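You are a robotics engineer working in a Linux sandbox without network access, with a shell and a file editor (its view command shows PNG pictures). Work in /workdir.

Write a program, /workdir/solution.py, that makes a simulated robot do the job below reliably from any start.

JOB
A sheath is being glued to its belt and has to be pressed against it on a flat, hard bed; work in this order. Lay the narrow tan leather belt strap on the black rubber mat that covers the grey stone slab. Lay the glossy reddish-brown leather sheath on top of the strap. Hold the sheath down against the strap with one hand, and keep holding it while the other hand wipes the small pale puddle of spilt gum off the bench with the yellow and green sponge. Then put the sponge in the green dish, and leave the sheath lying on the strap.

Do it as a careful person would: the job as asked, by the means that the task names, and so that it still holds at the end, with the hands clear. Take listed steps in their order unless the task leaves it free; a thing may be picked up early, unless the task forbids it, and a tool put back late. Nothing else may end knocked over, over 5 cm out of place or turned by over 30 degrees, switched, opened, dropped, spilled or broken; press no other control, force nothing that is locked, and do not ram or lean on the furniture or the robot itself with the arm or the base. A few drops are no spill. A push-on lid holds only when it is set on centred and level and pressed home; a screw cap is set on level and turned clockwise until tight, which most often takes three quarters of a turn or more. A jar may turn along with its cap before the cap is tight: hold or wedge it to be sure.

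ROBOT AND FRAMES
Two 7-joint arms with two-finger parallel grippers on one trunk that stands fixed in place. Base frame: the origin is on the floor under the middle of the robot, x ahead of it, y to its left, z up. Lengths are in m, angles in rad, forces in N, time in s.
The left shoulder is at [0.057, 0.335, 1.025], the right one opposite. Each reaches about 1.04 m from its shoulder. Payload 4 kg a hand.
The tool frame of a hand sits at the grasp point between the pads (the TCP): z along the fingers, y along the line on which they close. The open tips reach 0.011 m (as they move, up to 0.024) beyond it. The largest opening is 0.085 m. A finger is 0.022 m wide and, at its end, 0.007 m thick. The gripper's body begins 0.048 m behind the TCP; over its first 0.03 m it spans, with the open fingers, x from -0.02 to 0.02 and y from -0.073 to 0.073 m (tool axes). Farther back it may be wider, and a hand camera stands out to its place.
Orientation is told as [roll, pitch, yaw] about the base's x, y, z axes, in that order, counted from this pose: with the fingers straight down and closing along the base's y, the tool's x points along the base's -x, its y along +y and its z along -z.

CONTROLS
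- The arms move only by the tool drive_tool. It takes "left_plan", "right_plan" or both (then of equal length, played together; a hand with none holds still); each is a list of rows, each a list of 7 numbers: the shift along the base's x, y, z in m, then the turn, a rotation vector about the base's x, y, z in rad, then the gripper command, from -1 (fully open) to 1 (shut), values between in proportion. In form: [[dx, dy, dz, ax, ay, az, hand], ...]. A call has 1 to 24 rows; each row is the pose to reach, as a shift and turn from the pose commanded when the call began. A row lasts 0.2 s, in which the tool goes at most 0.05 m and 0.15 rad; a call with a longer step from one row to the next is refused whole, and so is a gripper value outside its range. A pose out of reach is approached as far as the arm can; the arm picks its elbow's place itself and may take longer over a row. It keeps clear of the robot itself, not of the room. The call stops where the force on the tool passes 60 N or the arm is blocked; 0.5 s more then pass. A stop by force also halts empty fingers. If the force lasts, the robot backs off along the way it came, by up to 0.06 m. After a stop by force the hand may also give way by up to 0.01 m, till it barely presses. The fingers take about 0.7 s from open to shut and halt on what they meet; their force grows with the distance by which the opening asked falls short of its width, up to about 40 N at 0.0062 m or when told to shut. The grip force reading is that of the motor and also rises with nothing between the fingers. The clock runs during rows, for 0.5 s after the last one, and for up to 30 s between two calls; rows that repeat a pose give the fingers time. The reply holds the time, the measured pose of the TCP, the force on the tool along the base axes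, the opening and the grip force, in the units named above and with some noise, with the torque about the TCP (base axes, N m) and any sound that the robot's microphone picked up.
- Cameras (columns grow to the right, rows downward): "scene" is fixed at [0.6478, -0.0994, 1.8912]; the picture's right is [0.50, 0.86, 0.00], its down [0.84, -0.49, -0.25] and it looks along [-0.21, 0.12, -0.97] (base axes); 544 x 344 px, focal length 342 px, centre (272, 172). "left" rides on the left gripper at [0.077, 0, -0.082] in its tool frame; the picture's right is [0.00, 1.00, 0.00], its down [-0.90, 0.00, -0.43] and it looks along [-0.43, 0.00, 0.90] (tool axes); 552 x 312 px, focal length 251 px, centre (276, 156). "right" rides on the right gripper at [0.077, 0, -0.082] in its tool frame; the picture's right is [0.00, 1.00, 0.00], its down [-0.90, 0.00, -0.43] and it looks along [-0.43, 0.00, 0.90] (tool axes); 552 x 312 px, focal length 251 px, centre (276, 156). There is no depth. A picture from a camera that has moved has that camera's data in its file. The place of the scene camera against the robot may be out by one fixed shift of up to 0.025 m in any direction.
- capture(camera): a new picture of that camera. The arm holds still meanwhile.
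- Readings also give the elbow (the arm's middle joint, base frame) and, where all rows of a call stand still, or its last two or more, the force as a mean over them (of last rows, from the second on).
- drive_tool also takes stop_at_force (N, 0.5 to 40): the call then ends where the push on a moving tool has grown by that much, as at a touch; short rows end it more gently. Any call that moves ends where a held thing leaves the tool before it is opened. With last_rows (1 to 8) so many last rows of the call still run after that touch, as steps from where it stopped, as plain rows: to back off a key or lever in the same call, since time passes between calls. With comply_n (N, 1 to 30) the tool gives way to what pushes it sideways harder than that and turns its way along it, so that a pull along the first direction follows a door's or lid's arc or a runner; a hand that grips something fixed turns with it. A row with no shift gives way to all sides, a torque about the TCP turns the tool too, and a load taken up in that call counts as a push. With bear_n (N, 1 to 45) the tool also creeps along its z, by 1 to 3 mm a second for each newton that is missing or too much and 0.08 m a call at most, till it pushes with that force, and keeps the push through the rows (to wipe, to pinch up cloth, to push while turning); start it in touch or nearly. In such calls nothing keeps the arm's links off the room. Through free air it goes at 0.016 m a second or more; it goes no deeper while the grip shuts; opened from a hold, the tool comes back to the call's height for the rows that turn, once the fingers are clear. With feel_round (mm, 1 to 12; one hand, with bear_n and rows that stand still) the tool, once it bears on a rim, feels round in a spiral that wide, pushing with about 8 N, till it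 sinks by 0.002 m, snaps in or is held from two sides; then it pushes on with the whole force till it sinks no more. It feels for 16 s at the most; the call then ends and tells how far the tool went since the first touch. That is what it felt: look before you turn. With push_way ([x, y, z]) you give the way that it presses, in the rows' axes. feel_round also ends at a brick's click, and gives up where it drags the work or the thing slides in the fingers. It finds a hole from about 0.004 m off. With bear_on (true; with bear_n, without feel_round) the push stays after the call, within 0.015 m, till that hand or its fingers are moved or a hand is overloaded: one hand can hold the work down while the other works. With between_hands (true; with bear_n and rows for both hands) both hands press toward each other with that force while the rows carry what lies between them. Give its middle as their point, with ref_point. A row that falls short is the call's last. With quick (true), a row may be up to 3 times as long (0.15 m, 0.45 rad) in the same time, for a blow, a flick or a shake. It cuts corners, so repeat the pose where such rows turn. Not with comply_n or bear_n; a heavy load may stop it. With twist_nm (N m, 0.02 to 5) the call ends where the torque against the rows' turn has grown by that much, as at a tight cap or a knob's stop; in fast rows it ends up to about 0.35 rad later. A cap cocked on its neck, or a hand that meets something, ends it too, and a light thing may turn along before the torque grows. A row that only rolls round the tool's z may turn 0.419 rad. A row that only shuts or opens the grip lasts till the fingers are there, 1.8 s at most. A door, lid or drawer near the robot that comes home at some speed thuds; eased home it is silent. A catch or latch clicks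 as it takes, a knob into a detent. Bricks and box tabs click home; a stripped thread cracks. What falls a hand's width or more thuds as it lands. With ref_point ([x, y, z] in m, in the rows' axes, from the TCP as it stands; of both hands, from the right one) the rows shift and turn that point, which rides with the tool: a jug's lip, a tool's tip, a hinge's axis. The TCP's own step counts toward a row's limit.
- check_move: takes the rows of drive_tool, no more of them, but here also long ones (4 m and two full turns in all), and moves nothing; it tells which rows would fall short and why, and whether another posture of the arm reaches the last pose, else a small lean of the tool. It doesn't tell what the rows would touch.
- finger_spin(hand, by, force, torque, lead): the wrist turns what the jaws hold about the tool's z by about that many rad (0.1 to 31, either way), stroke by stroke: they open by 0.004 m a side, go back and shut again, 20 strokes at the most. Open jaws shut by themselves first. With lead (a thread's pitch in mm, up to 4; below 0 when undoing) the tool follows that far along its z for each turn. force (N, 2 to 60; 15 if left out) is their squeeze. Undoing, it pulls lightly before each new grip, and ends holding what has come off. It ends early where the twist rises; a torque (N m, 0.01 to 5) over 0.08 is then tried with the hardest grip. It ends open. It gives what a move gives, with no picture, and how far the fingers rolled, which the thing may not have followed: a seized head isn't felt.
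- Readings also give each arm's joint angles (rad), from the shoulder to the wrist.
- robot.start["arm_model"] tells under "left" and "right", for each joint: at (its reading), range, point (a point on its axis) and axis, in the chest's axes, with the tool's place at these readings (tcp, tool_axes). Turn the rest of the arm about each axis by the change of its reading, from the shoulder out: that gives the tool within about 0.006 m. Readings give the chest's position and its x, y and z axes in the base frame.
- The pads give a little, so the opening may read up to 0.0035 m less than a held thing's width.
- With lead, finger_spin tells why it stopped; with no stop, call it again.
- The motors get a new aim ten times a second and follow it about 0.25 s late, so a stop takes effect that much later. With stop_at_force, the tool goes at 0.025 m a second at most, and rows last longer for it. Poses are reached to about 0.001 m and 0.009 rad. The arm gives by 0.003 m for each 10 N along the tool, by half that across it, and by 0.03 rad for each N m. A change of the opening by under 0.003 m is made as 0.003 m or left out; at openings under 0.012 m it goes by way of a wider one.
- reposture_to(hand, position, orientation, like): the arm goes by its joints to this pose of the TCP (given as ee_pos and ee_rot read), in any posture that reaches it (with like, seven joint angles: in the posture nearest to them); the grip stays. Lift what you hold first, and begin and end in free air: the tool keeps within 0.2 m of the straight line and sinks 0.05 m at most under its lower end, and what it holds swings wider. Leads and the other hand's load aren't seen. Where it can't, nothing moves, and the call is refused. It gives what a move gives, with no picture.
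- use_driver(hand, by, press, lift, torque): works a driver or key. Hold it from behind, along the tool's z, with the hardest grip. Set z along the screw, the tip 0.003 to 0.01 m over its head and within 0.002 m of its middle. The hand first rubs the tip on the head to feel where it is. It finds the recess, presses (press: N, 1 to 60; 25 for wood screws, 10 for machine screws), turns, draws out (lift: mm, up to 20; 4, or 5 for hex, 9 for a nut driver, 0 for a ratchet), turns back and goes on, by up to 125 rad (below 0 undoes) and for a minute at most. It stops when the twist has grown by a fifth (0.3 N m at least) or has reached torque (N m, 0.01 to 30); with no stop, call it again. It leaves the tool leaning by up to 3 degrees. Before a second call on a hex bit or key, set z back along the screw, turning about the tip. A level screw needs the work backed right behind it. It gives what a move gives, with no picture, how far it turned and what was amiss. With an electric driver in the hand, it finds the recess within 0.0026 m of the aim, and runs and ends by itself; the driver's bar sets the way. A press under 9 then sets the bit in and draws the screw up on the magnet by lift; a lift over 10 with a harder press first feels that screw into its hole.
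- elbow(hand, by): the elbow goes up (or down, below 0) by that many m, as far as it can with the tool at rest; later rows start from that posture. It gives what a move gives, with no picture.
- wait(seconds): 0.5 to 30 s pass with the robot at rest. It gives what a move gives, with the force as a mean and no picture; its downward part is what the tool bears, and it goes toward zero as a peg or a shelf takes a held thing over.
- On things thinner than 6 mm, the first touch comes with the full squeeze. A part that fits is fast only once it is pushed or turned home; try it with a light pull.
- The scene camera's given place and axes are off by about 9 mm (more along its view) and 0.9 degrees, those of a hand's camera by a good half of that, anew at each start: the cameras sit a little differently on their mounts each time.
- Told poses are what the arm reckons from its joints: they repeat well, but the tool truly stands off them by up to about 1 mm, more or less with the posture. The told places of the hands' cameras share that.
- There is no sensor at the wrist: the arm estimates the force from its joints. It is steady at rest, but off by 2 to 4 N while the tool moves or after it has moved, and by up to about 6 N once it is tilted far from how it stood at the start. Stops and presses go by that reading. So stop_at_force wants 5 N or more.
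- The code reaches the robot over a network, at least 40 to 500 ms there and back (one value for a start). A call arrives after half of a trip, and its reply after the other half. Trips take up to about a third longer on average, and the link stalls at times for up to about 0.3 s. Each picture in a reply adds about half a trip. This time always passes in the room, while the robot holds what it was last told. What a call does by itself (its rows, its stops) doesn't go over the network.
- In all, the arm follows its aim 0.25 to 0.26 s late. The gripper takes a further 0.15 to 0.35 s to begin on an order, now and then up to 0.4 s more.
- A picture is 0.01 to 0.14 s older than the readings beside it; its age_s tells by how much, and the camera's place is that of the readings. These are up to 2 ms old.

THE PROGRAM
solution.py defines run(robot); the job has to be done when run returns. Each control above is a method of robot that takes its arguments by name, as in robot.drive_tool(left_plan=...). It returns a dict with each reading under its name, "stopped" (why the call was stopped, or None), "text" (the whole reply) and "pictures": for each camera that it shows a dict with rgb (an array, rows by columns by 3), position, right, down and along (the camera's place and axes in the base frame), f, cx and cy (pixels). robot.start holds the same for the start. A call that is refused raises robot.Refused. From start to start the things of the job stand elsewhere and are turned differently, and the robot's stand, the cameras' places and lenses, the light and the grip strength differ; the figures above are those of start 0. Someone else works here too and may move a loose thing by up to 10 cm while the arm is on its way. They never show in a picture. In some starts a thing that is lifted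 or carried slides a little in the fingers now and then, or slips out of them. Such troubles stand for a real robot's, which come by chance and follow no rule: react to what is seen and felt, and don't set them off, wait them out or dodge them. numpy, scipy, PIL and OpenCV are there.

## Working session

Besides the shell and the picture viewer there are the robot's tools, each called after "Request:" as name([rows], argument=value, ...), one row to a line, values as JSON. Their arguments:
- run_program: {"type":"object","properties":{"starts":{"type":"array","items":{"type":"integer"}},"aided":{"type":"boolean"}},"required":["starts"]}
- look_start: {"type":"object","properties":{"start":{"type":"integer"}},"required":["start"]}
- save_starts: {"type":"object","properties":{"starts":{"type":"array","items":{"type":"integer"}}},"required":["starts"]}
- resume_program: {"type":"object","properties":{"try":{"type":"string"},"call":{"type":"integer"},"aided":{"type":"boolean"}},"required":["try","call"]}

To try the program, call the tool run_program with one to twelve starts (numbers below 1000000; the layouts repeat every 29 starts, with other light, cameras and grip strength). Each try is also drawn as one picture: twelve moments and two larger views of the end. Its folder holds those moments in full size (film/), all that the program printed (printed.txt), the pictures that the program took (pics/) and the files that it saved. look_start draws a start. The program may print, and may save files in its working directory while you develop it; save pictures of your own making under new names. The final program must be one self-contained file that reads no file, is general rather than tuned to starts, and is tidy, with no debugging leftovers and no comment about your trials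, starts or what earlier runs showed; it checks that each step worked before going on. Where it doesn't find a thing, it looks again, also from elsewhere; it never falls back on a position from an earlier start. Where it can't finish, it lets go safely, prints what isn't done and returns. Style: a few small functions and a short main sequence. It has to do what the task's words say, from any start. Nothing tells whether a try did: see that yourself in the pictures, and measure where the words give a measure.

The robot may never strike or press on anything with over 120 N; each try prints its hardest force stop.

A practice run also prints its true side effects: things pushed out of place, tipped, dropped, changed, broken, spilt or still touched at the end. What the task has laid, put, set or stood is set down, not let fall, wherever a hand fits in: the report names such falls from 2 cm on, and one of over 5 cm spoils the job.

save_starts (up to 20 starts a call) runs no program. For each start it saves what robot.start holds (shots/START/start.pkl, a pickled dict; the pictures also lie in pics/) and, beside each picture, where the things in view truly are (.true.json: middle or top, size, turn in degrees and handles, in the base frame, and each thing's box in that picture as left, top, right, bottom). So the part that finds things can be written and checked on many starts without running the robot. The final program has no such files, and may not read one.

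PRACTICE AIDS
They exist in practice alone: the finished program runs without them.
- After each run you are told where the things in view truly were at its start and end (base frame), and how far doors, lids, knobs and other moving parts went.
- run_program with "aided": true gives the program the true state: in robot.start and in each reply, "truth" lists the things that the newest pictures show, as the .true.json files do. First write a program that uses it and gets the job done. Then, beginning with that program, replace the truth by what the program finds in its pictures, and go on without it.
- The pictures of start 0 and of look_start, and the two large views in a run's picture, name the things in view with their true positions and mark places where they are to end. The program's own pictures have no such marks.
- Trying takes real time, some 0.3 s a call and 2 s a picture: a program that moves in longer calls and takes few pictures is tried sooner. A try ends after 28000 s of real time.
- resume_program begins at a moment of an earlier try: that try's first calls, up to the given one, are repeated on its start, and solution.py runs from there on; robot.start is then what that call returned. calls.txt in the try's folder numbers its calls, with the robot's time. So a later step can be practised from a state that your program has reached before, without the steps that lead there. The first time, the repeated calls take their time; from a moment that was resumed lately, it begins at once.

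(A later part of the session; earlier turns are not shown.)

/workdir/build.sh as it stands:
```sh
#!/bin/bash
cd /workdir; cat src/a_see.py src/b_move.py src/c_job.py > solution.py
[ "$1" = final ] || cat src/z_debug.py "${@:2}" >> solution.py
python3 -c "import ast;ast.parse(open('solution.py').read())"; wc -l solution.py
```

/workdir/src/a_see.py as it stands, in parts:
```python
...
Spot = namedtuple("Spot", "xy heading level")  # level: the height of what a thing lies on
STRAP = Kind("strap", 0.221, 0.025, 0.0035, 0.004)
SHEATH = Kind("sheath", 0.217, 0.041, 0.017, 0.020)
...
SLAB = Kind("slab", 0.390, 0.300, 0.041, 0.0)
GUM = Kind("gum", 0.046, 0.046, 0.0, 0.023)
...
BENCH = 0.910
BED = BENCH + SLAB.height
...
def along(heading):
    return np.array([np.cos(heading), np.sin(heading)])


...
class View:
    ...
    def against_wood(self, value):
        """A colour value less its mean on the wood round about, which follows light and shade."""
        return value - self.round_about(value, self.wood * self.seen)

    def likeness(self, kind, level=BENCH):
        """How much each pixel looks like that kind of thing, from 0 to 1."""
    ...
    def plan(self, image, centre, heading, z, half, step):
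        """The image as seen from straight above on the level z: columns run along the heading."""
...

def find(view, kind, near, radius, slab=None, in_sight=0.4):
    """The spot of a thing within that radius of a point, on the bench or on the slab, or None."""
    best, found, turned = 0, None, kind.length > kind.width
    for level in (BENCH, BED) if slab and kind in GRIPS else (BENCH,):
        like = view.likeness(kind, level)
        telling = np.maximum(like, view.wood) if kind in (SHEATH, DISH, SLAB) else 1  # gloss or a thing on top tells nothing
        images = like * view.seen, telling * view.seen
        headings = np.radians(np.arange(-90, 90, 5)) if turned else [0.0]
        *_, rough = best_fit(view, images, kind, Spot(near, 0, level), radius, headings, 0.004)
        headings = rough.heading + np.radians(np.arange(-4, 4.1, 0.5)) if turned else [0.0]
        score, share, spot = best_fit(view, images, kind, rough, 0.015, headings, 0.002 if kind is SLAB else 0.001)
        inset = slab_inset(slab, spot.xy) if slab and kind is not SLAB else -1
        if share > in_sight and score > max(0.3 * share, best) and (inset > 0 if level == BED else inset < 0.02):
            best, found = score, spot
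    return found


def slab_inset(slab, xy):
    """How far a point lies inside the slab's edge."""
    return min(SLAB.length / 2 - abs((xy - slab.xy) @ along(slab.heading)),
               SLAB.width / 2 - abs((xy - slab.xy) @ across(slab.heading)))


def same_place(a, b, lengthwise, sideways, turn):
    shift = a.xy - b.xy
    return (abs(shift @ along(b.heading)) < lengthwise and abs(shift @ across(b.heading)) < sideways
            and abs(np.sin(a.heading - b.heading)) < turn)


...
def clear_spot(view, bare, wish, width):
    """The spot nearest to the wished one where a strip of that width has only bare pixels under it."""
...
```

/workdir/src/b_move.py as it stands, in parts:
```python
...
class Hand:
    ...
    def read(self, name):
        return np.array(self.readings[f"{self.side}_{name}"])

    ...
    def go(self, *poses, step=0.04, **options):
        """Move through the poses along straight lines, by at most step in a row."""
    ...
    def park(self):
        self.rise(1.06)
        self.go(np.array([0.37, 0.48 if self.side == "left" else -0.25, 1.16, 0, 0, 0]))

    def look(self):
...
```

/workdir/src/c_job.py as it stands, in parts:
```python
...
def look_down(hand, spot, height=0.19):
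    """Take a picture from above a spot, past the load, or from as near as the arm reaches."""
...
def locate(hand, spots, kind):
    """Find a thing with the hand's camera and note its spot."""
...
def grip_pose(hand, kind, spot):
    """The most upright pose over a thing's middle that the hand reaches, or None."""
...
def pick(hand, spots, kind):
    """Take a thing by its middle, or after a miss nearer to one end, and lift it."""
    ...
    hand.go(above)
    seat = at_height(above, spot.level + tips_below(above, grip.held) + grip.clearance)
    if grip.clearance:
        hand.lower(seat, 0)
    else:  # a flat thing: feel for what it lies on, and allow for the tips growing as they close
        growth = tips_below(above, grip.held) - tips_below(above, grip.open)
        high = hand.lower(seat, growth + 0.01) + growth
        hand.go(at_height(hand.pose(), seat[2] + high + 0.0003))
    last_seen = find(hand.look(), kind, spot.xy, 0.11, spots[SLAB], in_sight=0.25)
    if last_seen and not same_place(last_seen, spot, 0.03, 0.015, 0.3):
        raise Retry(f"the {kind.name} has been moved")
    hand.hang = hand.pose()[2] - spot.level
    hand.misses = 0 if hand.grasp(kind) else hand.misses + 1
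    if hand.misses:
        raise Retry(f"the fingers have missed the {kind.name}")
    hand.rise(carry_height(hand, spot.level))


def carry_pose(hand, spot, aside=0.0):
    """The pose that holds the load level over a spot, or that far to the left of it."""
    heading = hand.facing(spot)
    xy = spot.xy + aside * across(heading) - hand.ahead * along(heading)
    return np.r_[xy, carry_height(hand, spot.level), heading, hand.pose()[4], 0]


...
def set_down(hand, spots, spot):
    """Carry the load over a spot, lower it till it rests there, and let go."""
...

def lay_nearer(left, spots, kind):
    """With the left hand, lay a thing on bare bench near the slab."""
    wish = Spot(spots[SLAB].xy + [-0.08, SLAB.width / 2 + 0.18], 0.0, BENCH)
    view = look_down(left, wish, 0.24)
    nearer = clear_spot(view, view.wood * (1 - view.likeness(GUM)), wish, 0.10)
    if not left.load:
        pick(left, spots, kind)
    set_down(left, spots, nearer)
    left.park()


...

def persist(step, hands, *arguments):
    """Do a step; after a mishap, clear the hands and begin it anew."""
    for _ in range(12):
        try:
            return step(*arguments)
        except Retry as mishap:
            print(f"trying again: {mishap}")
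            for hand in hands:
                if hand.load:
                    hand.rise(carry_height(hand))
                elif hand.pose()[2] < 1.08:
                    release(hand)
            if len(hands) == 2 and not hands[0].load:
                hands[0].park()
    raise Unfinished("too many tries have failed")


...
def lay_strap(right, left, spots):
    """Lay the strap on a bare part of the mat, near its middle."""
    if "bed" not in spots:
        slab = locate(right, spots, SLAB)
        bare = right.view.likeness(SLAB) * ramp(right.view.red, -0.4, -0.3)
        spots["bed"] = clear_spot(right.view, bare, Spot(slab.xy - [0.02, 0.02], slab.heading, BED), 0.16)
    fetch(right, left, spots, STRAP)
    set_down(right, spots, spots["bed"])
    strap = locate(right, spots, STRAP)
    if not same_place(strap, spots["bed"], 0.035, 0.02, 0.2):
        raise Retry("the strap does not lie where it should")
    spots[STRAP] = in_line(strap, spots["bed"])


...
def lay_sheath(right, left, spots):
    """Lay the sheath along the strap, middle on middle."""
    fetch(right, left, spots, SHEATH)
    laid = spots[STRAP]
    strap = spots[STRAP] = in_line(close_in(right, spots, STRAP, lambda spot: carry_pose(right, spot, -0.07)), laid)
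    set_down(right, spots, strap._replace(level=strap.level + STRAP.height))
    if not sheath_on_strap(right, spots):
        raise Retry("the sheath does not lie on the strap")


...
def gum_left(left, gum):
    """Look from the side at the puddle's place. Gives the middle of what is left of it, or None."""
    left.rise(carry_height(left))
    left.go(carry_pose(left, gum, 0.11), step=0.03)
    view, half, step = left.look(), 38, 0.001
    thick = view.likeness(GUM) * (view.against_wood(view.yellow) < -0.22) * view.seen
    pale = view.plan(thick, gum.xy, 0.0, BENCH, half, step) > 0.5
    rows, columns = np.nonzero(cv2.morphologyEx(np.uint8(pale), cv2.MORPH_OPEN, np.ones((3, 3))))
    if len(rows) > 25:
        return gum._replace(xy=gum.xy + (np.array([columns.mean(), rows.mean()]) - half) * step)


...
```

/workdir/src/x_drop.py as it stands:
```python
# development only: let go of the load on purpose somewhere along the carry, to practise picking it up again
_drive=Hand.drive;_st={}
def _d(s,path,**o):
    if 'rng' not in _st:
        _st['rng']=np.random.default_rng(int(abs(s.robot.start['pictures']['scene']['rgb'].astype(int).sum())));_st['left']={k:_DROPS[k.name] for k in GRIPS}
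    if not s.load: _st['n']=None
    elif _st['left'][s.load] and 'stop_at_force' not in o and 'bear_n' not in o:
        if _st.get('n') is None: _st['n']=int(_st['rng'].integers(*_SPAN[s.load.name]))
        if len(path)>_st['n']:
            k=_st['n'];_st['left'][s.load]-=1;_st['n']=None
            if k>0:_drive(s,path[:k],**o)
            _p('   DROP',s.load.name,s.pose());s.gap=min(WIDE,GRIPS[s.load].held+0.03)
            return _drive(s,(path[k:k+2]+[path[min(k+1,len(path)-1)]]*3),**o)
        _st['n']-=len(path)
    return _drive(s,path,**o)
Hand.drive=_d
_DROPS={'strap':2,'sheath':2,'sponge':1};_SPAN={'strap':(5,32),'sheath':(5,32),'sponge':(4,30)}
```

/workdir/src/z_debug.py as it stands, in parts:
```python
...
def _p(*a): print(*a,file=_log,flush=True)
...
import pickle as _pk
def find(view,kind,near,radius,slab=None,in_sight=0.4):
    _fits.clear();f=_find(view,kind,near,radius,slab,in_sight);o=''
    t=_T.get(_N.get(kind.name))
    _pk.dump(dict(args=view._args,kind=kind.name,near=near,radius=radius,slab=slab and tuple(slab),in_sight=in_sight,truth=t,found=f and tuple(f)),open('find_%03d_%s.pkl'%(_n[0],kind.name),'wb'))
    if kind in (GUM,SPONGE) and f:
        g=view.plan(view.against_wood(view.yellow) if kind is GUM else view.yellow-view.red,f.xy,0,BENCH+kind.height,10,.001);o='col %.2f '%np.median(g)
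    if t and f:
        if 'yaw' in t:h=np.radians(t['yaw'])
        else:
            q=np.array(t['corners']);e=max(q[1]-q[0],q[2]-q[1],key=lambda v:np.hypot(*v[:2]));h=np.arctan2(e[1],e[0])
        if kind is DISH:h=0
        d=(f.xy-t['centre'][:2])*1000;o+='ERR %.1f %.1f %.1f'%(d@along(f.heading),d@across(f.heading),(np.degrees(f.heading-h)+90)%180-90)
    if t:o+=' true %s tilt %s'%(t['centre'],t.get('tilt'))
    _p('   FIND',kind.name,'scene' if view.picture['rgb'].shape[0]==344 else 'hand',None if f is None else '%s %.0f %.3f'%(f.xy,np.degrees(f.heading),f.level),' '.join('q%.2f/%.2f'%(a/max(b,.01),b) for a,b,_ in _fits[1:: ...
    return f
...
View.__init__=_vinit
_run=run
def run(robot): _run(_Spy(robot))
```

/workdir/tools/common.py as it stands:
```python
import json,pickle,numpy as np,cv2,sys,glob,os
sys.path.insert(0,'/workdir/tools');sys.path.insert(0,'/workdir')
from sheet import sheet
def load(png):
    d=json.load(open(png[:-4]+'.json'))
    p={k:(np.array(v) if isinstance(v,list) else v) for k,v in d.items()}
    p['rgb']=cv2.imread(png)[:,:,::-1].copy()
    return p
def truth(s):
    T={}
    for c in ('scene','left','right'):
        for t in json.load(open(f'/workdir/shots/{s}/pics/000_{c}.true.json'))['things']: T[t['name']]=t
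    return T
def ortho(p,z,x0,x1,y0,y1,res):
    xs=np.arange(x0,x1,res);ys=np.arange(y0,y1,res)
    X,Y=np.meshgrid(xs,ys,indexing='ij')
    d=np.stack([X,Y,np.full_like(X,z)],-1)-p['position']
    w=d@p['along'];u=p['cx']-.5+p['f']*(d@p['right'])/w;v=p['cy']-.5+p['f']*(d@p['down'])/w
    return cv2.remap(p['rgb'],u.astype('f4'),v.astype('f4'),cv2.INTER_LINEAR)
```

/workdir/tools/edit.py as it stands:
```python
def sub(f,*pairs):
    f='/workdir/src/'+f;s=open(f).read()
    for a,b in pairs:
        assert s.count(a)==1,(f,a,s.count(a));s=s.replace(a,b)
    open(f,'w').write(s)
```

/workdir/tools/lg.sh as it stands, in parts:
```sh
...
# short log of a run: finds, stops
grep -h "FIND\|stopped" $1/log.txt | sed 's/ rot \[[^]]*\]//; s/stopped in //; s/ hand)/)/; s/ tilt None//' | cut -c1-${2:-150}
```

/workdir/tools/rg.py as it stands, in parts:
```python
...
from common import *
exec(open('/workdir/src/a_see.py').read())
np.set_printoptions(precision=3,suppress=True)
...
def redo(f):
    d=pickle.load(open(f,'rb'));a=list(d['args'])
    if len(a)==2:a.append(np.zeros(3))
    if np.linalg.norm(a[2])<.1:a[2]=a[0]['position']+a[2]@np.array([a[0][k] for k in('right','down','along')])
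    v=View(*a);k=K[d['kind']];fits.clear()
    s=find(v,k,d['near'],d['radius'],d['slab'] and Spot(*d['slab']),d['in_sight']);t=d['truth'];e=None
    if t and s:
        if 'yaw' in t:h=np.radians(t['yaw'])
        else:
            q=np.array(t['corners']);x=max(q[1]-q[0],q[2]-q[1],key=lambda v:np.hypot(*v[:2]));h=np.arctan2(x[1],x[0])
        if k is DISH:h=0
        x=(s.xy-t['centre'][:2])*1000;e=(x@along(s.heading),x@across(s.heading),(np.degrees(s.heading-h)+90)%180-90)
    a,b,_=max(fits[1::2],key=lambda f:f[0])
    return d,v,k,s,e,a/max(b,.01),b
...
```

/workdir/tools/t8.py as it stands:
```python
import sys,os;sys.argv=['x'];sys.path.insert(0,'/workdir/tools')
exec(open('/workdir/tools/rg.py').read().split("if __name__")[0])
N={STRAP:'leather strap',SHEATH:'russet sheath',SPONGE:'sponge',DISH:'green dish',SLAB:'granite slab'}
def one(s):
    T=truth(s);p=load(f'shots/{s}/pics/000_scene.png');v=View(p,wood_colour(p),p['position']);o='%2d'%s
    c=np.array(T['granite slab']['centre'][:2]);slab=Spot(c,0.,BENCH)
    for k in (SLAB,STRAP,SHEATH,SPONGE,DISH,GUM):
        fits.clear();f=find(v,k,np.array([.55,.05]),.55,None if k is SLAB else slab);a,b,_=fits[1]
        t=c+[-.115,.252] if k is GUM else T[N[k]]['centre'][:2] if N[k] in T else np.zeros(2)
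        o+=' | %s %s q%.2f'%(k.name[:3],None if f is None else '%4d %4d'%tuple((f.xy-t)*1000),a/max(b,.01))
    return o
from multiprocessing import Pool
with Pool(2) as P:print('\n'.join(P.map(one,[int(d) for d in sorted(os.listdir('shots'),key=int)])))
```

```bash
cd /workdir && sed -i "s/T\['granite slab'\]\['centre'\]\[:2\])/T['pounding mat']['centre'][:2])+[.003,.005]/; s/t=c+\[-.115,.252\] if k is GUM else/t=c+[-.115,.252] if k is GUM else c if k is SLAB else/" tools/t8.py; f(){ grep -v "capture\| l 1 \[0.3[67]" $1/log.txt | sed 's/ tilt None//; s/stopped in row//; s/(right hand)//; s/; the commanded.*//' | cut -c1-135; }; f runs/016_start8 | sed -n '17,75p'
```

```text
17 t36 r 4 [0.5598, 0.01, 0.9997] rot [0.0, -0.0, 3.13] F [1.6, -0.5, 0.6] gap 0.0253 23.1  
18 t38 r 6 [0.5565, -0.0245, 1.0003] rot [0.0, -0.0, -2.43] F [1.9, -2.1, 0.9] gap 0.0248 23.5  
   DROP strap [ 0.556 -0.025  1.     0.714 -0.002 -0.002]
19 t39 r 5 [0.5553, -0.0364, 0.9998] rot [-0.0, -0.0, -2.17] F [1.5, 0.4, 1.0] gap 0.0552 0.1  
20 t41 r 2 [0.5553, -0.0364, 0.9997] rot [-0.0, -0.0, -2.17] F [1.3, 0.5, 1.1] gap 0.0713 0.0  
21 t42 r 3 [0.5549, -0.0366, 1.0448] rot [-0.0, -0.0, -2.17] F [3.3, -3.0, 1.6] gap 0.0713 0.1  
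23 t46 r 11 [0.5096, 0.0101, 1.1009] rot [0.0, 0.42, 3.14] F [3.8, -1.7, 0.9] gap 0.0851 0.0  
   FIND strap hand [ 0.553 -0.033] 49 0.910 q0.89/0.92 q0.63/0.79 ERR 1.8 0.2 0.0 true [0.552, -0.034, 0.912] tilt 0
25 t50 r 7 [0.5204, -0.07, 1.099] rot [0.01, 0.42, -2.28] F [1.1, -2.5, 0.1] gap 0.0851 0.0  
   FIND strap hand [ 0.552 -0.033] 49 0.910 q0.87/1.00 q0.39/1.00 ERR 0.8 1.2 0.0 true [0.552, -0.034, 0.912] tilt 0
27 t53 r 4 [0.5509, -0.033, 0.9895] rot [0.0, 0.0, -2.29] F [0.2, -2.2, 1.3] gap 0.0439 0.2  
   FIND strap hand [ 0.555 -0.03 ] 49 0.910 q0.90/0.87 q0.39/0.63 ERR 4.8 0.3 0.0 true [0.552, -0.034, 0.912] tilt 0
29 t55 r 1 [0.5535, -0.0326, 0.9896] rot [0.0, 0.0, -2.29] F [-0.4, -2.5, 1.9] gap 0.0439 0.1  
30 t59 r 17 [0.5526, -0.0341, 0.932] rot [0.0, -0.0, -2.28] F [3.1, -3.1, 3.5] gap 0.0439 0.0   17 : touch
31 t60 r 1 [0.5524, -0.034, 0.9339] rot [-0.0, -0.0, -2.28] F [2.4, -2.0, 2.7] gap 0.0439 0.0  
   FIND strap hand [ 0.552 -0.033] 48 0.910 q0.81/0.73 q0.12/0.38 ERR 0.8 0.3 -0.5 true [0.552, -0.034, 0.912] tilt 0
33 t63 r 2 [0.5525, -0.034, 0.934] rot [-0.0, -0.0, -2.28] F [2.7, -2.1, 3.0] gap 0.0248 22.7  
34 t64 r 4 [0.5517, -0.0338, 1.0005] rot [-0.0, -0.0, -2.28] F [2.3, -4.4, 1.6] gap 0.0248 23.1  
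35 t66 r 7 [0.5519, -0.0932, 0.9993] rot [0.0, -0.0, -1.57] F [3.1, -1.4, 1.9] gap 0.0248 22.7  
   DROP strap [ 0.552 -0.093  0.999  1.568 -0.004 -0.003]
36 t68 r 5 [0.5529, -0.1502, 0.9996] rot [-0.01, -0.0, -1.57] F [2.2, -1.9, 2.1] gap 0.0552 0.1  
37 t70 r 2 [0.5529, -0.1502, 0.9996] rot [-0.01, -0.0, -1.57] F [2.3, -2.0, 1.9] gap 0.0713 0.1  
38 t71 r 3 [0.5527, -0.1506, 1.0452] rot [-0.0, -0.0, -1.57] F [1.0, -2.1, 1.8] gap 0.0713 0.0  
40 t74 r 9 [0.519, -0.07, 1.0999] rot [0.01, 0.42, -2.28] F [0.5, -1.8, 2.2] gap 0.0851 0.1  
   FIND strap hand [ 0.553 -0.125] -90 0.910 q0.94/0.78 q0.71/0.67 ERR 1.6 -0.4 0.0 true [0.553, -0.123, 0.936] tilt 12
42 t78 r 6 [0.5526, -0.1746, 1.0999] rot [-0.0, 0.42, -1.57] F [2.2, -0.4, 2.1] gap 0.0851 0.1  
   FIND strap hand [ 0.551 -0.126] -90 0.910 q0.78/1.00 q0.54/1.00 ERR 2.6 -2.4 -0.5 true [0.553, -0.123, 0.936] tilt 12
44 t81 r 5 [0.5502, -0.1253, 0.9903] rot [0.0, 0.0, -1.58] F [1.6, -1.4, 2.1] gap 0.0444 0.0  
   FIND strap hand [ 0.552 -0.149] -90 0.910 q0.75/1.00 q0.57/0.84 ERR 25.6 -1.2 -0.5 true [0.553, -0.123, 0.936] tilt 12
46 t83 r 1 [0.5514, -0.1256, 0.9901] rot [0.0, 0.0, -1.58] F [2.0, -1.6, 3.2] gap 0.0444 0.1  
47 t87 r 18 [0.5527, -0.126, 0.932] rot [0.0, -0.0, -1.58] F [2.8, -2.0, 2.8] gap 0.0428 3.7   18 : touch
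48 t89 r 1 [0.5517, -0.1259, 0.934] rot [0.0, 0.0, -1.58] F [1.4, -2.8, 0.4] gap 0.0439 0.1  
   FIND strap hand [ 0.552 -0.126] -90 0.910 q0.78/0.73 q0.26/0.40 ERR 2.6 -1.2 0.0 true [0.553, -0.123, 0.936] tilt 12
50 t92 r 2 [0.5518, -0.1259, 0.9341] rot [0.0, 0.0, -1.58] F [1.4, -3.0, 0.7] gap 0.0244 23.1  
51 t93 r 4 [0.552, -0.126, 0.9991] rot [0.0, 0.0, -1.58] F [1.4, -2.4, 1.4] gap 0.0244 23.1  
52 t97 r 14 [0.5523, -0.376, 1.0011] rot [-0.0, -0.0, -1.57] F [1.3, -0.6, 2.1] gap 0.0244 22.6  
53 t100 r 13 [0.6126, -0.3457, 0.9999] rot [0.0, -0.01, -3.14] F [2.8, -1.4, 1.6] gap 0.0244 22.9  
54 t102 r 10 [0.612, -0.346, 0.9749] rot [0.0, 0.0, -3.14] F [1.8, -2.9, 2.6] gap 0.0244 22.8   9 : touch
55 t104 r 2 [0.612, -0.346, 0.9748] rot [0.0, 0.0, -3.14] F [1.9, -3.1, 2.2] gap 0.0405 0.0  
56 t105 r 3 [0.6117, -0.3458, 1.0199] rot [0.0, 0.0, -3.14] F [2.2, -1.3, 0.4] gap 0.0405 0.0  
57 t107 r 4 [0.5615, -0.346, 1.141] rot [0.0, 0.42, 3.14] F [3.0, -0.7, -0.3] gap 0.0851 0.2  
   FIND strap hand [ 0.612 -0.345] 0 0.951 q0.00/-0.00 q0.98/1.00 ERR 1.0 1.0 0.5 true [0.611, -0.346, 0.953] tilt 0
   FIND sheath scene [0.553 0.086] -0 0.910 q0.89/0.87 q0.83/0.87 ERR -7.1 5.9 -0.5 true [0.56, 0.08, 0.919] tilt 0
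60 t114 r 11 [0.5034, 0.087, 1.0997] rot [-0.0, 0.42, 3.13] F [2.0, -3.1, 1.0] gap 0.0851 0.0  
   FIND sheath hand [0.556 0.08 ] 0 0.910 q0.86/0.90 q0.35/0.92 ERR -4.0 0.0 0.0 true [0.56, 0.08, 0.919] tilt 0
62 t118 r 5 [0.5562, 0.079, 0.9896] rot [0.0, 0.0, 3.14] F [1.9, -0.7, 0.4] gap 0.0623 0.2  
   FIND sheath hand [0.551 0.079] -0 0.910 q0.92/0.79 q0.37/0.58 ERR -9.0 -1.1 -0.5 true [0.56, 0.08, 0.919] tilt 0
64 t120 r 1 [0.5562, 0.0789, 0.9899] rot [0.0, 0.0, 3.14] F [1.8, -0.6, 0.6] gap 0.0623 0.0  
65 t124 r 18 [0.5555, 0.0794, 0.9283] rot [-0.0, 0.0, 3.13] F [3.4, -1.1, 1.5] gap 0.0623 0.3   18 : touch
66 t125 r 1 [0.5553, 0.0791, 0.9317] rot [-0.0, 0.0, 3.13] F [2.2, -2.2, 1.0] gap 0.0623 0.0  
   FIND sheath hand [0.556 0.079] -1 0.910 q0.94/0.56 q0.37/0.19 ERR -4.0 -1.1 -1.0 true [0.56, 0.08, 0.919] tilt 0
68 t128 r 2 [0.5556, 0.0789, 0.9322] rot [-0.0, 0.0, 3.13] F [2.0, -1.8, 0.8] gap 0.0437 23.0  
69 t130 r 4 [0.5553, 0.0793, 0.9963] rot [-0.0, 0.0, 3.13] F [1.5, -0.5, -1.1] gap 0.0437 22.9  
70 t132 r 8 [0.5533, -0.0113, 0.9984] rot [-0.0, 0.0, -2.19] F [0.4, -0.9, -1.0] gap 0.0437 22.7  
   DROP sheath [ 0.553 -0.011  0.998  0.955  0.002  0.002]
71 t134 r 5 [0.553, -0.0334, 0.9977] rot [0.0, 0.0, -1.93] F [1.1, -1.6, 0.0] gap 0.0729 0.1  
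72 t135 r 2 [0.553, -0.0334, 0.9977] rot [0.0, 0.0, -1.93] F [1.1, -1.6, 0.3] gap 0.0851 0.1  
73 t136 r 3 [0.5528, -0.0336, 1.0424] rot [0.0, 0.0, -1.93] F [2.4, -1.6, 0.7] gap 0.0849 0.0  
75 t141 r 13 [0.5062, 0.0798, 1.1007] rot [-0.0, 0.42, 3.14] F [3.2, -0.9, 0.9] gap 0.0849 0.1  
```

```bash
cd /workdir && f(){ grep -v "capture\| l 1 \[0.3[67]" $1/log.txt | sed 's/ tilt None//; s/stopped in row//; s/(right hand)//; s/; the commanded.*//; s/rot \[[^,]*, [^,]*,/h/; s/gap 0.0/g/' | cut -c1-125; }; f runs/016_start8 | sed -n '84,140p' | grep -v " r [12] "; echo; f runs/016_start6 | grep -B3 -A3 "DROP\|left the tool" | grep -v " r [12] " | head -60
```

```text
   FIND sheath hand [ 0.554 -0.022] 62 0.910 q0.93/0.56 q0.45/0.18 ERR -5.0 -0.3 0.0 true [0.556, -0.017, 0.919] tilt 0
86 t160 r 4 [0.5535, -0.0211, 0.9973] h -2.07] F [0.6, -1.0, -0.7] g437 23.3  
87 t163 r 15 [0.5523, -0.2156, 0.9994] h -1.57] F [4.0, -1.7, 4.6] g 13.0   10 : the held thing left the tool
89 t166 r 3 [0.5526, -0.2154, 1.0429] h -1.57] F [3.4, -2.2, 0.3] g299 0.0  
91 t169 r 7 [0.5291, -0.0655, 1.0994] h -2.06] F [2.2, -2.4, 1.4] g851 0.0  
   FIND sheath hand [ 0.557 -0.15 ] 86 0.910 q0.84/0.80 q0.79/0.69 ERR -8.9 -1.5 2.0 true [0.556, -0.141, 0.946] tilt 14
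93 t171 r 4 [0.5529, -0.1998, 1.1008] h -1.64] F [0.1, -2.2, 1.4] g851 0.1  
   FIND sheath hand [ 0.55 -0.19] 85 0.910 q0.85/0.83 q0.94/0.69 ERR -48.9 0.9 0.5 true [0.556, -0.141, 0.946] tilt 14
95 t174 r 4 [0.5514, -0.1892, 0.9896] h -1.66] F [2.7, -2.0, 1.3] g623 0.1  
   FIND sheath hand [ 0.552 -0.19 ] 83 0.951 q0.37/0.99 q0.92/0.74 ERR -48.9 -2.4 -1.0 true [0.556, -0.141, 0.946] tilt 14
98 t181 r 19 [0.5524, -0.1896, 0.969] h -1.69] F [0.6, -1.7, 3.3] g623 0.1   19 : touch
   FIND sheath hand [ 0.552 -0.19 ] 82 0.951 q0.46/0.98 q0.88/0.66 ERR -48.8 -2.8 -1.5 true [0.556, -0.141, 0.946] tilt 14
103 t189 r 12 [0.6121, -0.416, 0.9972] h -3.14] F [0.9, -1.7, 0.5] g453 22.9  
   FIND strap hand [ 0.612 -0.35 ] -1 0.951 q0.00/-0.00 q0.90/0.48 ERR 0.0 -1.0 0.0 true [0.612, -0.349, 0.953] tilt 0
105 t192 r 3 [0.6117, -0.3455, 0.9978] h -3.14] F [0.6, -2.2, -0.3] g453 22.1  
106 t194 r 10 [0.6117, -0.3461, 0.9802] h 3.14] F [2.2, 0.1, 2.4] g449 22.4   7 : touch
107 t195 r 5 [0.6117, -0.3461, 0.9802] h 3.14] F [2.3, -0.9, 1.3] g449 22.8   3 : touch
109 t198 r 3 [0.6119, -0.3463, 1.0251] h 3.14] F [2.5, 0.1, 1.7] g612 0.0  
110 t199 r 4 [0.5613, -0.3462, 1.1442] h -3.14] F [2.7, -2.4, 2.6] g851 0.0  
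   FIND sheath hand [ 0.655 -0.352] 1 0.951 q0.71/0.95 q0.96/0.90 ERR -6.1 -0.9 0.0 true [0.661, -0.351, 0.967] tilt 12
   FIND sheath hand [ 0.658 -0.351] 2 0.951 q0.73/0.96 q0.96/0.92 ERR -3.1 0.0 0.5 true [0.661, -0.351, 0.967] tilt 12
115 t206 r 5 [0.6583, -0.3513, 1.0318] h -3.12] F [0.9, 0.1, 0.4] g623 0.0  
   FIND sheath hand [ 0.642 -0.352] 2 0.951 q0.61/0.99 q0.97/0.85 ERR -19.1 -0.5 0.5 true [0.661, -0.351, 0.967] tilt 12
118 t211 r 18 [0.6572, -0.3523, 0.9779] h -3.11] F [1.1, -0.3, 5.0] g623 0.5   16 : touch
119 t213 r 5 [0.6571, -0.3516, 0.9777] h -3.11] F [1.9, -2.9, 3.4] g623 0.1   3 : touch
   FIND sheath hand [ 0.658 -0.351] 2 0.951 q0.25/0.90 q0.99/0.64 ERR -3.1 0.5 1.5 true [0.661, -0.351, 0.967] tilt 12
124 t219 r 3 [0.6118, -0.4154, 1.0056] h -3.14] F [2.1, -3.1, 2.1] g331 1.2  
126 t222 r 3 [0.6118, -0.4155, 1.0503] h -3.14] F [2.9, -1.7, 1.9] g497 0.0  
128 t224 r 4 [0.6079, -0.3524, 1.1411] h -3.12] F [1.9, -2.2, 1.4] g851 0.1  
   FIND sheath hand [ 0.613 -0.415] -1 0.951 q0.80/0.91 q0.98/0.91 ERR -5.1 0.9 0.0 true [0.618, -0.416, 0.96] tilt 0
130 t227 r 5 [0.6128, -0.4155, 1.0305] h 3.13] F [2.2, -2.6, 1.6] g623 0.0  
   FIND sheath hand [ 0.574 -0.409] -2 0.951 q0.60/0.99 q0.91/0.85 ERR 6.0 -2.9 0.5 true [0.568, -0.406, 0.96] tilt 0
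132 t230 r 4 [0.5235, -0.4072, 1.1416] h 3.12] F [2.6, -0.7, 0.9] g851 0.1  
   FIND sheath hand [ 0.562 -0.407] -2 0.951 q0.83/0.90 q0.97/0.90 ERR -6.1 -1.2 0.5 true [0.568, -0.406, 0.96] tilt 0
134 t233 r 4 [0.5621, -0.4065, 1.0307] h 3.11] F [1.4, -1.5, 2.3] g623 0.1  
   FIND sheath hand [ 0.553 -0.407] -1 0.951 q0.61/0.99 q0.98/0.81 ERR -15.2 -1.3 1.0 true [0.568, -0.406, 0.96] tilt 0
137 t239 r 19 [0.5625, -0.4076, 0.9694] h 3.13] F [2.5, -2.2, 4.6] g623 0.1   19 : touch
   FIND sheath hand [ 0.562 -0.406] -2 0.951 q0.36/0.84 q0.97/0.57 ERR -6.1 -0.5 -0.5 true [0.568, -0.406, 0.96] tilt 0
   FIND strap hand [ 0.612 -0.349] -2 0.951 q0.00/-0.00 q0.89/0.49 ERR -0.0 -0.0 -1.0 true [0.612, -0.349, 0.953] tilt 0

   FIND strap hand [0.559 0.06 ] 0 0.910 q0.85/0.77 q0.22/0.43 ERR -0.0 -0.0 0.0 true [0.559, 0.06, 0.912] tilt 0
17 t35 r 4 [0.5591, 0.0598, 0.9997] h 3.14] F [0.1, 0.5, -0.9] g248 21.6  
18 t40 r 22 [0.5514, -0.1667, 0.9986] h -1.56] F [-0.4, 0.5, 0.0] g 17.9   19 : the held thing left the tool
20 t43 r 3 [0.5514, -0.1663, 1.044] h -1.56] F [-0.2, -0.9, -1.8] g3 0.0  
22 t48 r 16 [0.5096, 0.0593, 1.1] h 3.13] F [-0.8, 1.9, -0.1] g853 0.1  
--
42 t88 r 4 [0.5663, -0.1975, 0.9982] h -1.98] F [-1.0, 0.2, 0.0] g248 21.8  
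   DROP strap [ 0.566 -0.198  0.998  1.159  0.002  0.002]
43 t89 r 5 [0.5766, -0.2207, 0.9999] h -2.24] F [-0.4, 0.9, 0.4] g553 0.0  
45 t92 r 3 [0.5765, -0.2211, 1.0457] h -2.24] F [-1.7, 0.0, -0.6] g712 0.1  
--
88 t165 r 4 [0.5548, 0.1291, 0.9966] h -3.14] F [-0.6, -0.1, -1.8] g435 21.9  
89 t166 r 4 [0.554, 0.0807, 0.9977] h -2.65] F [-1.6, 1.7, -0.3] g435 21.5  
   DROP sheath [ 0.554  0.081  0.998  0.493  0.075 -0.001]
90 t168 r 5 [0.5536, 0.0575, 0.9967] h -2.42] F [0.0, 1.8, 1.5] g727 0.1  
92 t170 r 3 [0.554, 0.0571, 1.0414] h -2.42] F [-0.3, 1.9, -1.0] g848 0.0  
--
   FIND sheath hand [0.555 0.07 ] 32 0.910 q0.87/0.60 q0.40/0.22 ERR -5.9 -0.6 -0.5 true [0.56, 0.074, 0.919] tilt 0
105 t192 r 4 [0.5554, 0.0699, 0.9967] h -2.58] F [-0.6, 0.3, -0.9] g333 0.0   4 : the held thing left the tool
107 t195 r 3 [0.5556, 0.0699, 1.0412] h -2.58] F [-1.0, 1.0, 0.3] g495 0.0  
109 t198 r 4 [0.5129, 0.0431, 1.0991] h -2.57] F [0.6, 1.2, -0.2] g853 0.0  
--
118 t212 r 4 [0.5539, 0.0642, 0.9971] h -2.88] F [-0.7, 0.7, -2.2] g435 21.7  
119 t216 r 16 [0.5518, -0.1674, 0.9984] h -1.57] F [-0.6, 1.2, -0.9] g435 20.6  
   DROP sheath [ 0.552 -0.167  0.998  1.575  0.005 -0.002]
120 t218 r 5 [0.5523, -0.2244, 0.9969] h -1.56] F [-0.7, 0.9, 1.3] g735 0.0  
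122 t221 r 3 [0.5529, -0.2239, 1.0424] h -1.56] F [-2.0, -0.1, -0.9] g853 0.1  
--
   FIND sheath hand [ 0.552 -0.181] -88 0.951 q0.38/0.85 q0.89/0.61 ERR 10.4 0.4 1.5 true [0.551, -0.171, 0.96] tilt 0
136 t248 r 13 [0.59, -0.3106, 0.9976] h -2.59] F [-0.5, 0.4, -0.8] g1 1.7   9 : the held thing left the tool
138 t251 r 3 [0.5893, -0.3106, 1.0427] h -2.59] F [-0.3, 0.4, -0.8] g3 0.2  
140 t255 r 12 [0.5546, -0.2308, 1.1419] h -1.55] F [-0.6, 0.1, -0.2] g853 0.1  
--
186 t338 l 3 [0.5091, -0.027, 0.9844] h -3.13] F [-1.2, 0.1, 0.4] g428 5.5 hold15 
187 t339 l 4 [0.5081, 0.0824, 0.9879] h -3.13] F [-0.6, 1.3, -1.4] g428 5.6 hold15 
189 t341 l 6 [0.5518, 0.2546, 0.9879] h -3.13] F [1.3, 1.4, -1.3] g428 5.1 hold15 
   DROP sponge [ 0.552  0.255  0.988  0.01   0.119 -0.004]
190 t343 l 5 [0.567, 0.3131, 0.9874] h 3.14] F [1.4, -0.2, 1.0] g688 0.3 hold15 
191 t344 l 2 [0.5667, 0.3131, 0.9876] h 3.14] F [1.5, 0.0, 0.8] g848 0.1 hold15 
192 t346 l 3 [0.5664, 0.3125, 1.0324] h 3.14] F [-0.1, 0.2, -0.1] g848 0.0 hold15 
```

```bash
cd /workdir && python3 tools/rg.py draw runs/016_start8/find_09[246]_sheath.pkl runs/016_start8/find_104* runs/016_start8/find_131* runs/016_start8/find_133*
```

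```text
(no output)
```

View /workdir/view/a.png

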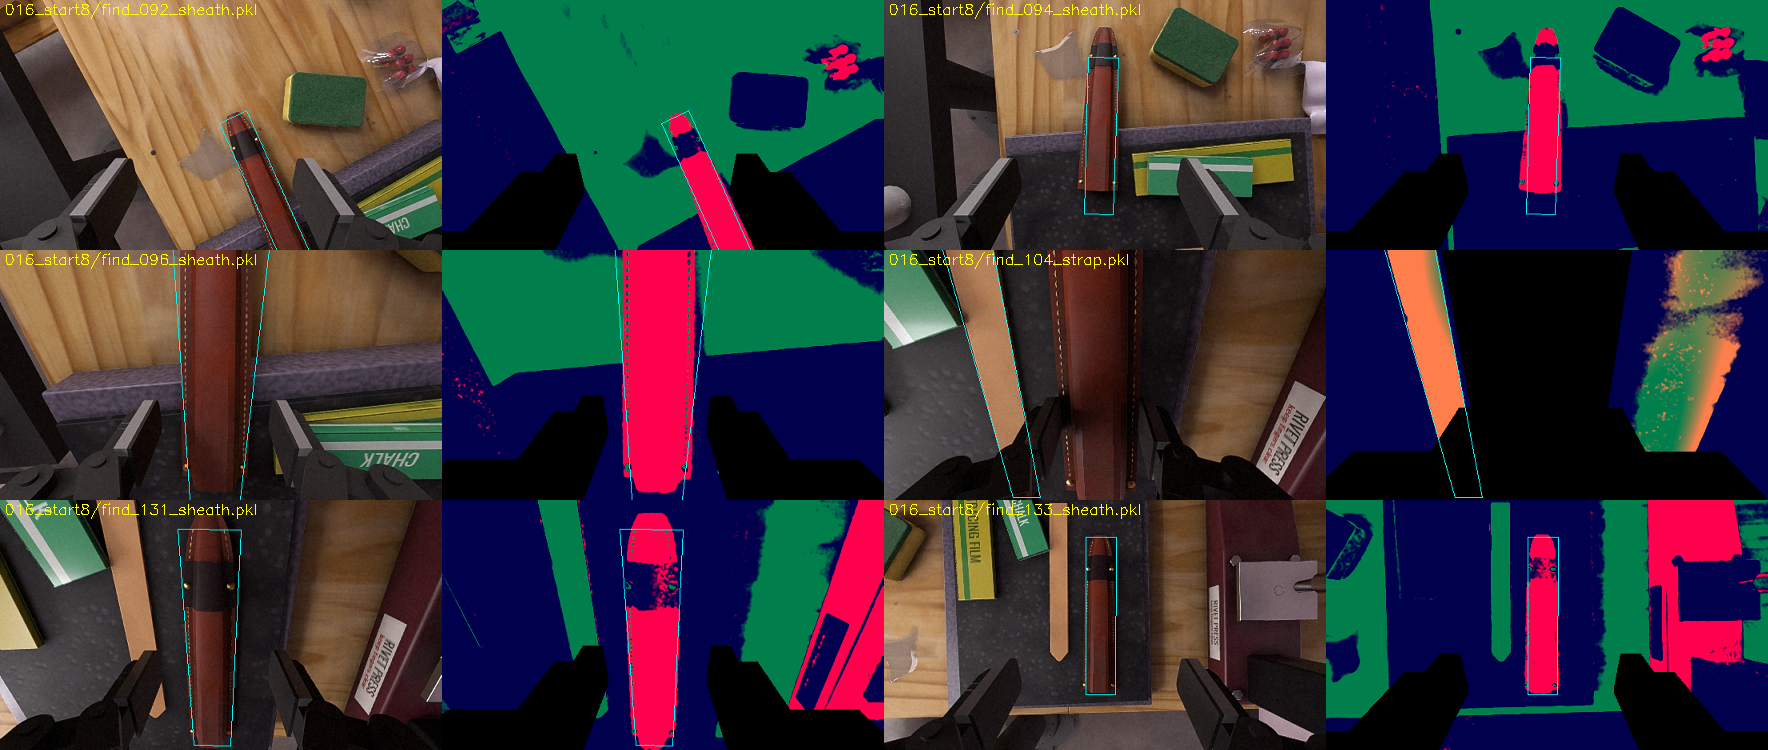

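```bash
cd /workdir && python3 - <<'E'
import sys;sys.path.insert(0,'tools')
from edit import sub
sub('a_see.py',("slab=None, in_sight=0.4)","slab=None)"),("share > in_sight","share > 0.28"),
('''def same_place(a, b,''','''def leans(spot, slab):
    """Whether a long thing juts so far over the slab's edge that its outer end may be down on the bench."""
    ends = [slab_inset(slab, spot.xy + way * STRAP.length / 2 * along(spot.heading)) for way in (-1, 1)]
    return max(ends) > -0.01 and min(ends) < -0.04


def same_place(a, b,'''))
sub('z_debug.py',("slab=None,in_sight=0.4)","slab=None)"),("slab,in_sight);","slab);"),("in_sight=in_sight,",""))
sub('c_job.py',(", in_sight=0.25)",")"),
("    hand.hang = hand.pose()[2] - spot.level\n","    hand.hang = hand.pose()[2] - (BENCH if leans(spot, spots[SLAB]) else spot.level)\n"),
)
s=open('src/c_job.py').read()
a=s.index('def lay_nearer');b=s.index('def persist')
s=s[:a]+'''def lay_ready(hand, spots, kind):
    """Lay a thing flat on bare bench near the slab."""
    wish = Spot(spots[SLAB].xy + [-0.08, SLAB.width / 2 + 0.18], 0.0, BENCH)
    view = look_down(hand, wish, 0.24)
    ready = clear_spot(view, view.wood * (1 - view.likeness(GUM)), wish, 0.10)
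    if not hand.load:
        pick(hand, spots, kind)
    set_down(hand, spots, ready)
    hand.park()


def fetch(right, left, spots, kind):
    """Get a thing into the right hand. It is first laid ready if it lies too far off, or askew on the slab's edge."""
    if right.load:
        return
    if left.load or grip_pose(right, kind, locate(right, spots, kind)) is None:
        right.park()
        lay_ready(left, spots, kind)
    elif leans(spots[kind], spots[SLAB]):
        lay_ready(right, spots, kind)
    pick(right, spots, kind)


def bring_in(right, slab):
    """Carry the load end first along the slab's near part, till it has room to turn over the mat."""
    lane, pose = slab.xy[0] - 0.08, right.pose()
    if slab_inset(slab, pose[:2]) < 0:
        gate = np.array([lane, slab.xy[1] + (SLAB.width + right.load.length) / 2])
        pose = carry_pose(right, Spot(gate, slab.heading + np.pi / 2, BED))
    right.go(pose, np.r_[[lane, slab.xy[1] - 0.05] - right.ahead * along(pose[3]), pose[2:]], step=0.03)


'''+s[b:]
s=s.replace("    fetch(right, left, spots, STRAP)\n","    fetch(right, left, spots, STRAP)\n    bring_in(right, spots[SLAB])\n")
s=s.replace("    fetch(right, left, spots, SHEATH)\n","    fetch(right, left, spots, SHEATH)\n    bring_in(right, spots[SLAB])\n")
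s=s.replace("left.look(), 38, 0.001","left.look(), 52, 0.001")
open('src/c_job.py','w').write(s)
s=open('tools/rg.py').read().replace(",d['in_sight'])",")");open('tools/rg.py','w').write(s)
sub('z_debug.py',("_run=run\n","""_gl=gum_left
def gum_left(left,gum):
    r=_gl(left,gum);v=left.view;a=v.plan(v.against_wood(v.yellow)*v.seen,gum.xy,0,BENCH,70,.001)
    _pk.dump(dict(args=v._args,gum=tuple(gum)),open('gum_%03d.pkl'%_n[0],'wb'))
    _p('   GUMLEFT',r,'min %.2f'%cv2.blur(a[18:-18,18:-18],(3,3)).min());return r
_run=run
"""))
sub('x_drop.py',("{'strap':(5,32),'sheath':(5,32),'sponge':(4,30)}","{'strap':(13,26),'sheath':(13,26),'sponge':(4,34)}"))
E
python3 tools/t8.py;  ./build.sh dev src/x_drop.py
```

```text
 0 | sla    5   15 q0.96 | str    2   16 q0.73 | she    2   14 q0.81 | spo    4   13 q0.94 | dis    7   15 q0.98 | gum    3   13 q0.71
 1 | sla   13    1 q0.97 | str   15    4 q0.65 | she    5    1 q0.75 | spo   10    2 q0.92 | dis   12    0 q0.96 | gum    8    1 q0.71
 2 | sla   43    5 q0.96 | str   49    4 q0.84 | she   44    3 q0.82 | spo   44    2 q0.97 | dis   47    2 q0.99 | gum   44    1 q0.76
 3 | sla    6    8 q0.97 | str    9   15 q0.84 | she    4   15 q0.86 | spo    9    9 q0.99 | dis    9   20 q1.00 | gum    4   11 q0.78
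 4 | sla    1    4 q0.97 | str    0    7 q0.75 | she   -5    4 q0.78 | spo    0    6 q0.93 | dis   -2    3 q0.93 | gum   -4    5 q0.73
 5 | sla   13   37 q0.96 | str   11   39 q0.79 | she    6   39 q0.83 | spo   11   37 q0.98 | dis    9   39 q1.00 | gum    8   36 q0.74
 6 | sla  -14   -2 q0.92 | str  -12   -2 q0.81 | she  -17   -2 q0.85 | spo  -12   -3 q0.95 | dis  -11    0 q0.99 | gum  -15   -5 q0.75
 7 | sla  -24    3 q0.93 | str  -24    4 q0.79 | she  -28    6 q0.81 | spo  -24    2 q0.98 | dis  -25    7 q1.00 | gum  -28    0 q0.80
 8 | sla   -1    0 q0.98 | str   -1    4 q0.84 | she   -6    6 q0.90 | spo    0    1 q0.99 | dis   -3   14 q1.00 | gum   -6    1 q0.79
 9 | sla   -6  -14 q0.92 | str   -2  -17 q0.83 | she   -9  -16 q0.87 | spo   -4  -19 q0.99 | dis   -2  -14 q1.00 | gum   -8  -21 q0.80
10 | sla    0   15 q0.95 | str   -9   12 q0.73 | she  -12   10 q0.84 | spo   -9   12 q0.92 | dis   -7    9 q0.97 | gum   -8   10 q0.71
11 | sla   20    6 q0.94 | str   18    5 q0.74 | she   24    7 q0.77 | spo   22    1 q0.97 | dis   21   11 q1.00 | gum   19    2 q0.77
12 | sla   -2   12 q0.92 | str   -8    9 q0.68 | she  -14    6 q0.72 | spo  -11    8 q0.83 | dis   -9    1 q0.95 | gum  -10    8 q0.68
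13 | sla   13  -18 q0.99 | str   13   -9 q0.79 | she   12  -10 q0.90 | spo   13  -12 q1.00 | dis   12   -8 q1.00 | gum    8  -14 q0.76
14 | sla   14  -19 q0.94 | str   19  -19 q0.80 | she   12  -20 q0.87 | spo   17  -21 q0.99 | dis   20  -20 q0.99 | gum   14  -23 q0.76
15 | sla   17   -2 q0.94 | str   11   -5 q0.79 | she    7   -2 q0.83 | spo   13   -3 q0.99 | dis   10   -6 q1.00 | gum   11  -10 q0.79
16 | sla    7  -42 q0.63 | str    8  -47 q0.84 | she    9  -48 q0.79 | spo    7  -52 q0.97 | dis    8  -39 q0.99 | gum    3  -53 q0.78
17 | sla   15   11 q0.96 | str   14   11 q0.82 | she    7   10 q0.84 | spo   14    8 q0.97 | dis   16   14 q0.99 | gum   11    7 q0.75
18 | sla   -2    9 q0.94 | str   -1    8 q0.69 | she   -5    8 q0.66 | spo   -1    4 q0.95 | dis   -1   12 q0.98 | gum   -4    3 q0.79
19 | sla   -2    7 q0.95 | str   -9    2 q0.80 | she   -8    2 q0.73 | spo  -10    2 q0.95 | dis  -13    3 q0.99 | gum  -12    1 q0.75
20 | sla   17   23 q0.95 | str   11   14 q0.78 | she    4   14 q0.87 | spo    8   14 q0.99 | dis   10   12 q0.99 | gum    9   11 q0.71
21 | sla   -8    7 q0.98 | str    0   14 q0.83 | she    0   15 q0.87 | spo   -2    8 q1.00 | dis    0   19 q1.00 | gum   -9    8 q0.79
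22 | sla    9    0 q0.91 | str   10   -9 q0.73 | she    4   -7 q0.75 | spo    7  -10 q0.92 | dis    7   -9 q0.99 | gum    7  -12 q0.77
23 | sla   -5   17 q0.97 | str   -5   24 q0.68 | she  -11   23 q0.81 | spo   -4   20 q0.98 | dis   -8   26 q0.99 | gum  -11   19 q0.74
24 | sla  -14  -23 q0.73 | str   -6  -15 q0.73 | she  -10  -11 q0.77 | spo   -5  -20 q0.98 | dis   -4   -2 q0.96 | gum  -14  -19 q0.79
25 | sla   13    9 q0.97 | str   12    9 q0.80 | she    5   10 q0.83 | spo   11    7 q0.97 | dis    6   16 q1.00 | gum    7    5 q0.75
26 | sla   11    1 q0.97 | str   10    2 q0.72 | she    5    3 q0.70 | spo   10    1 q0.96 | dis    7    7 q0.99 | gum    7   -1 q0.76
27 | sla   29   -4 q0.97 | str   30   -4 q0.82 | she   30   -2 q0.83 | spo   29   -4 q0.98 | dis   29   -5 q0.99 | gum   27   -7 q0.80
28 | sla   -1    5 q0.97 | str    1    6 q0.85 | she   -5    7 q0.85 | spo    0    5 q0.99 | dis   -2    9 q1.00 | gum   -4    1 q0.78
779 solution.py
```

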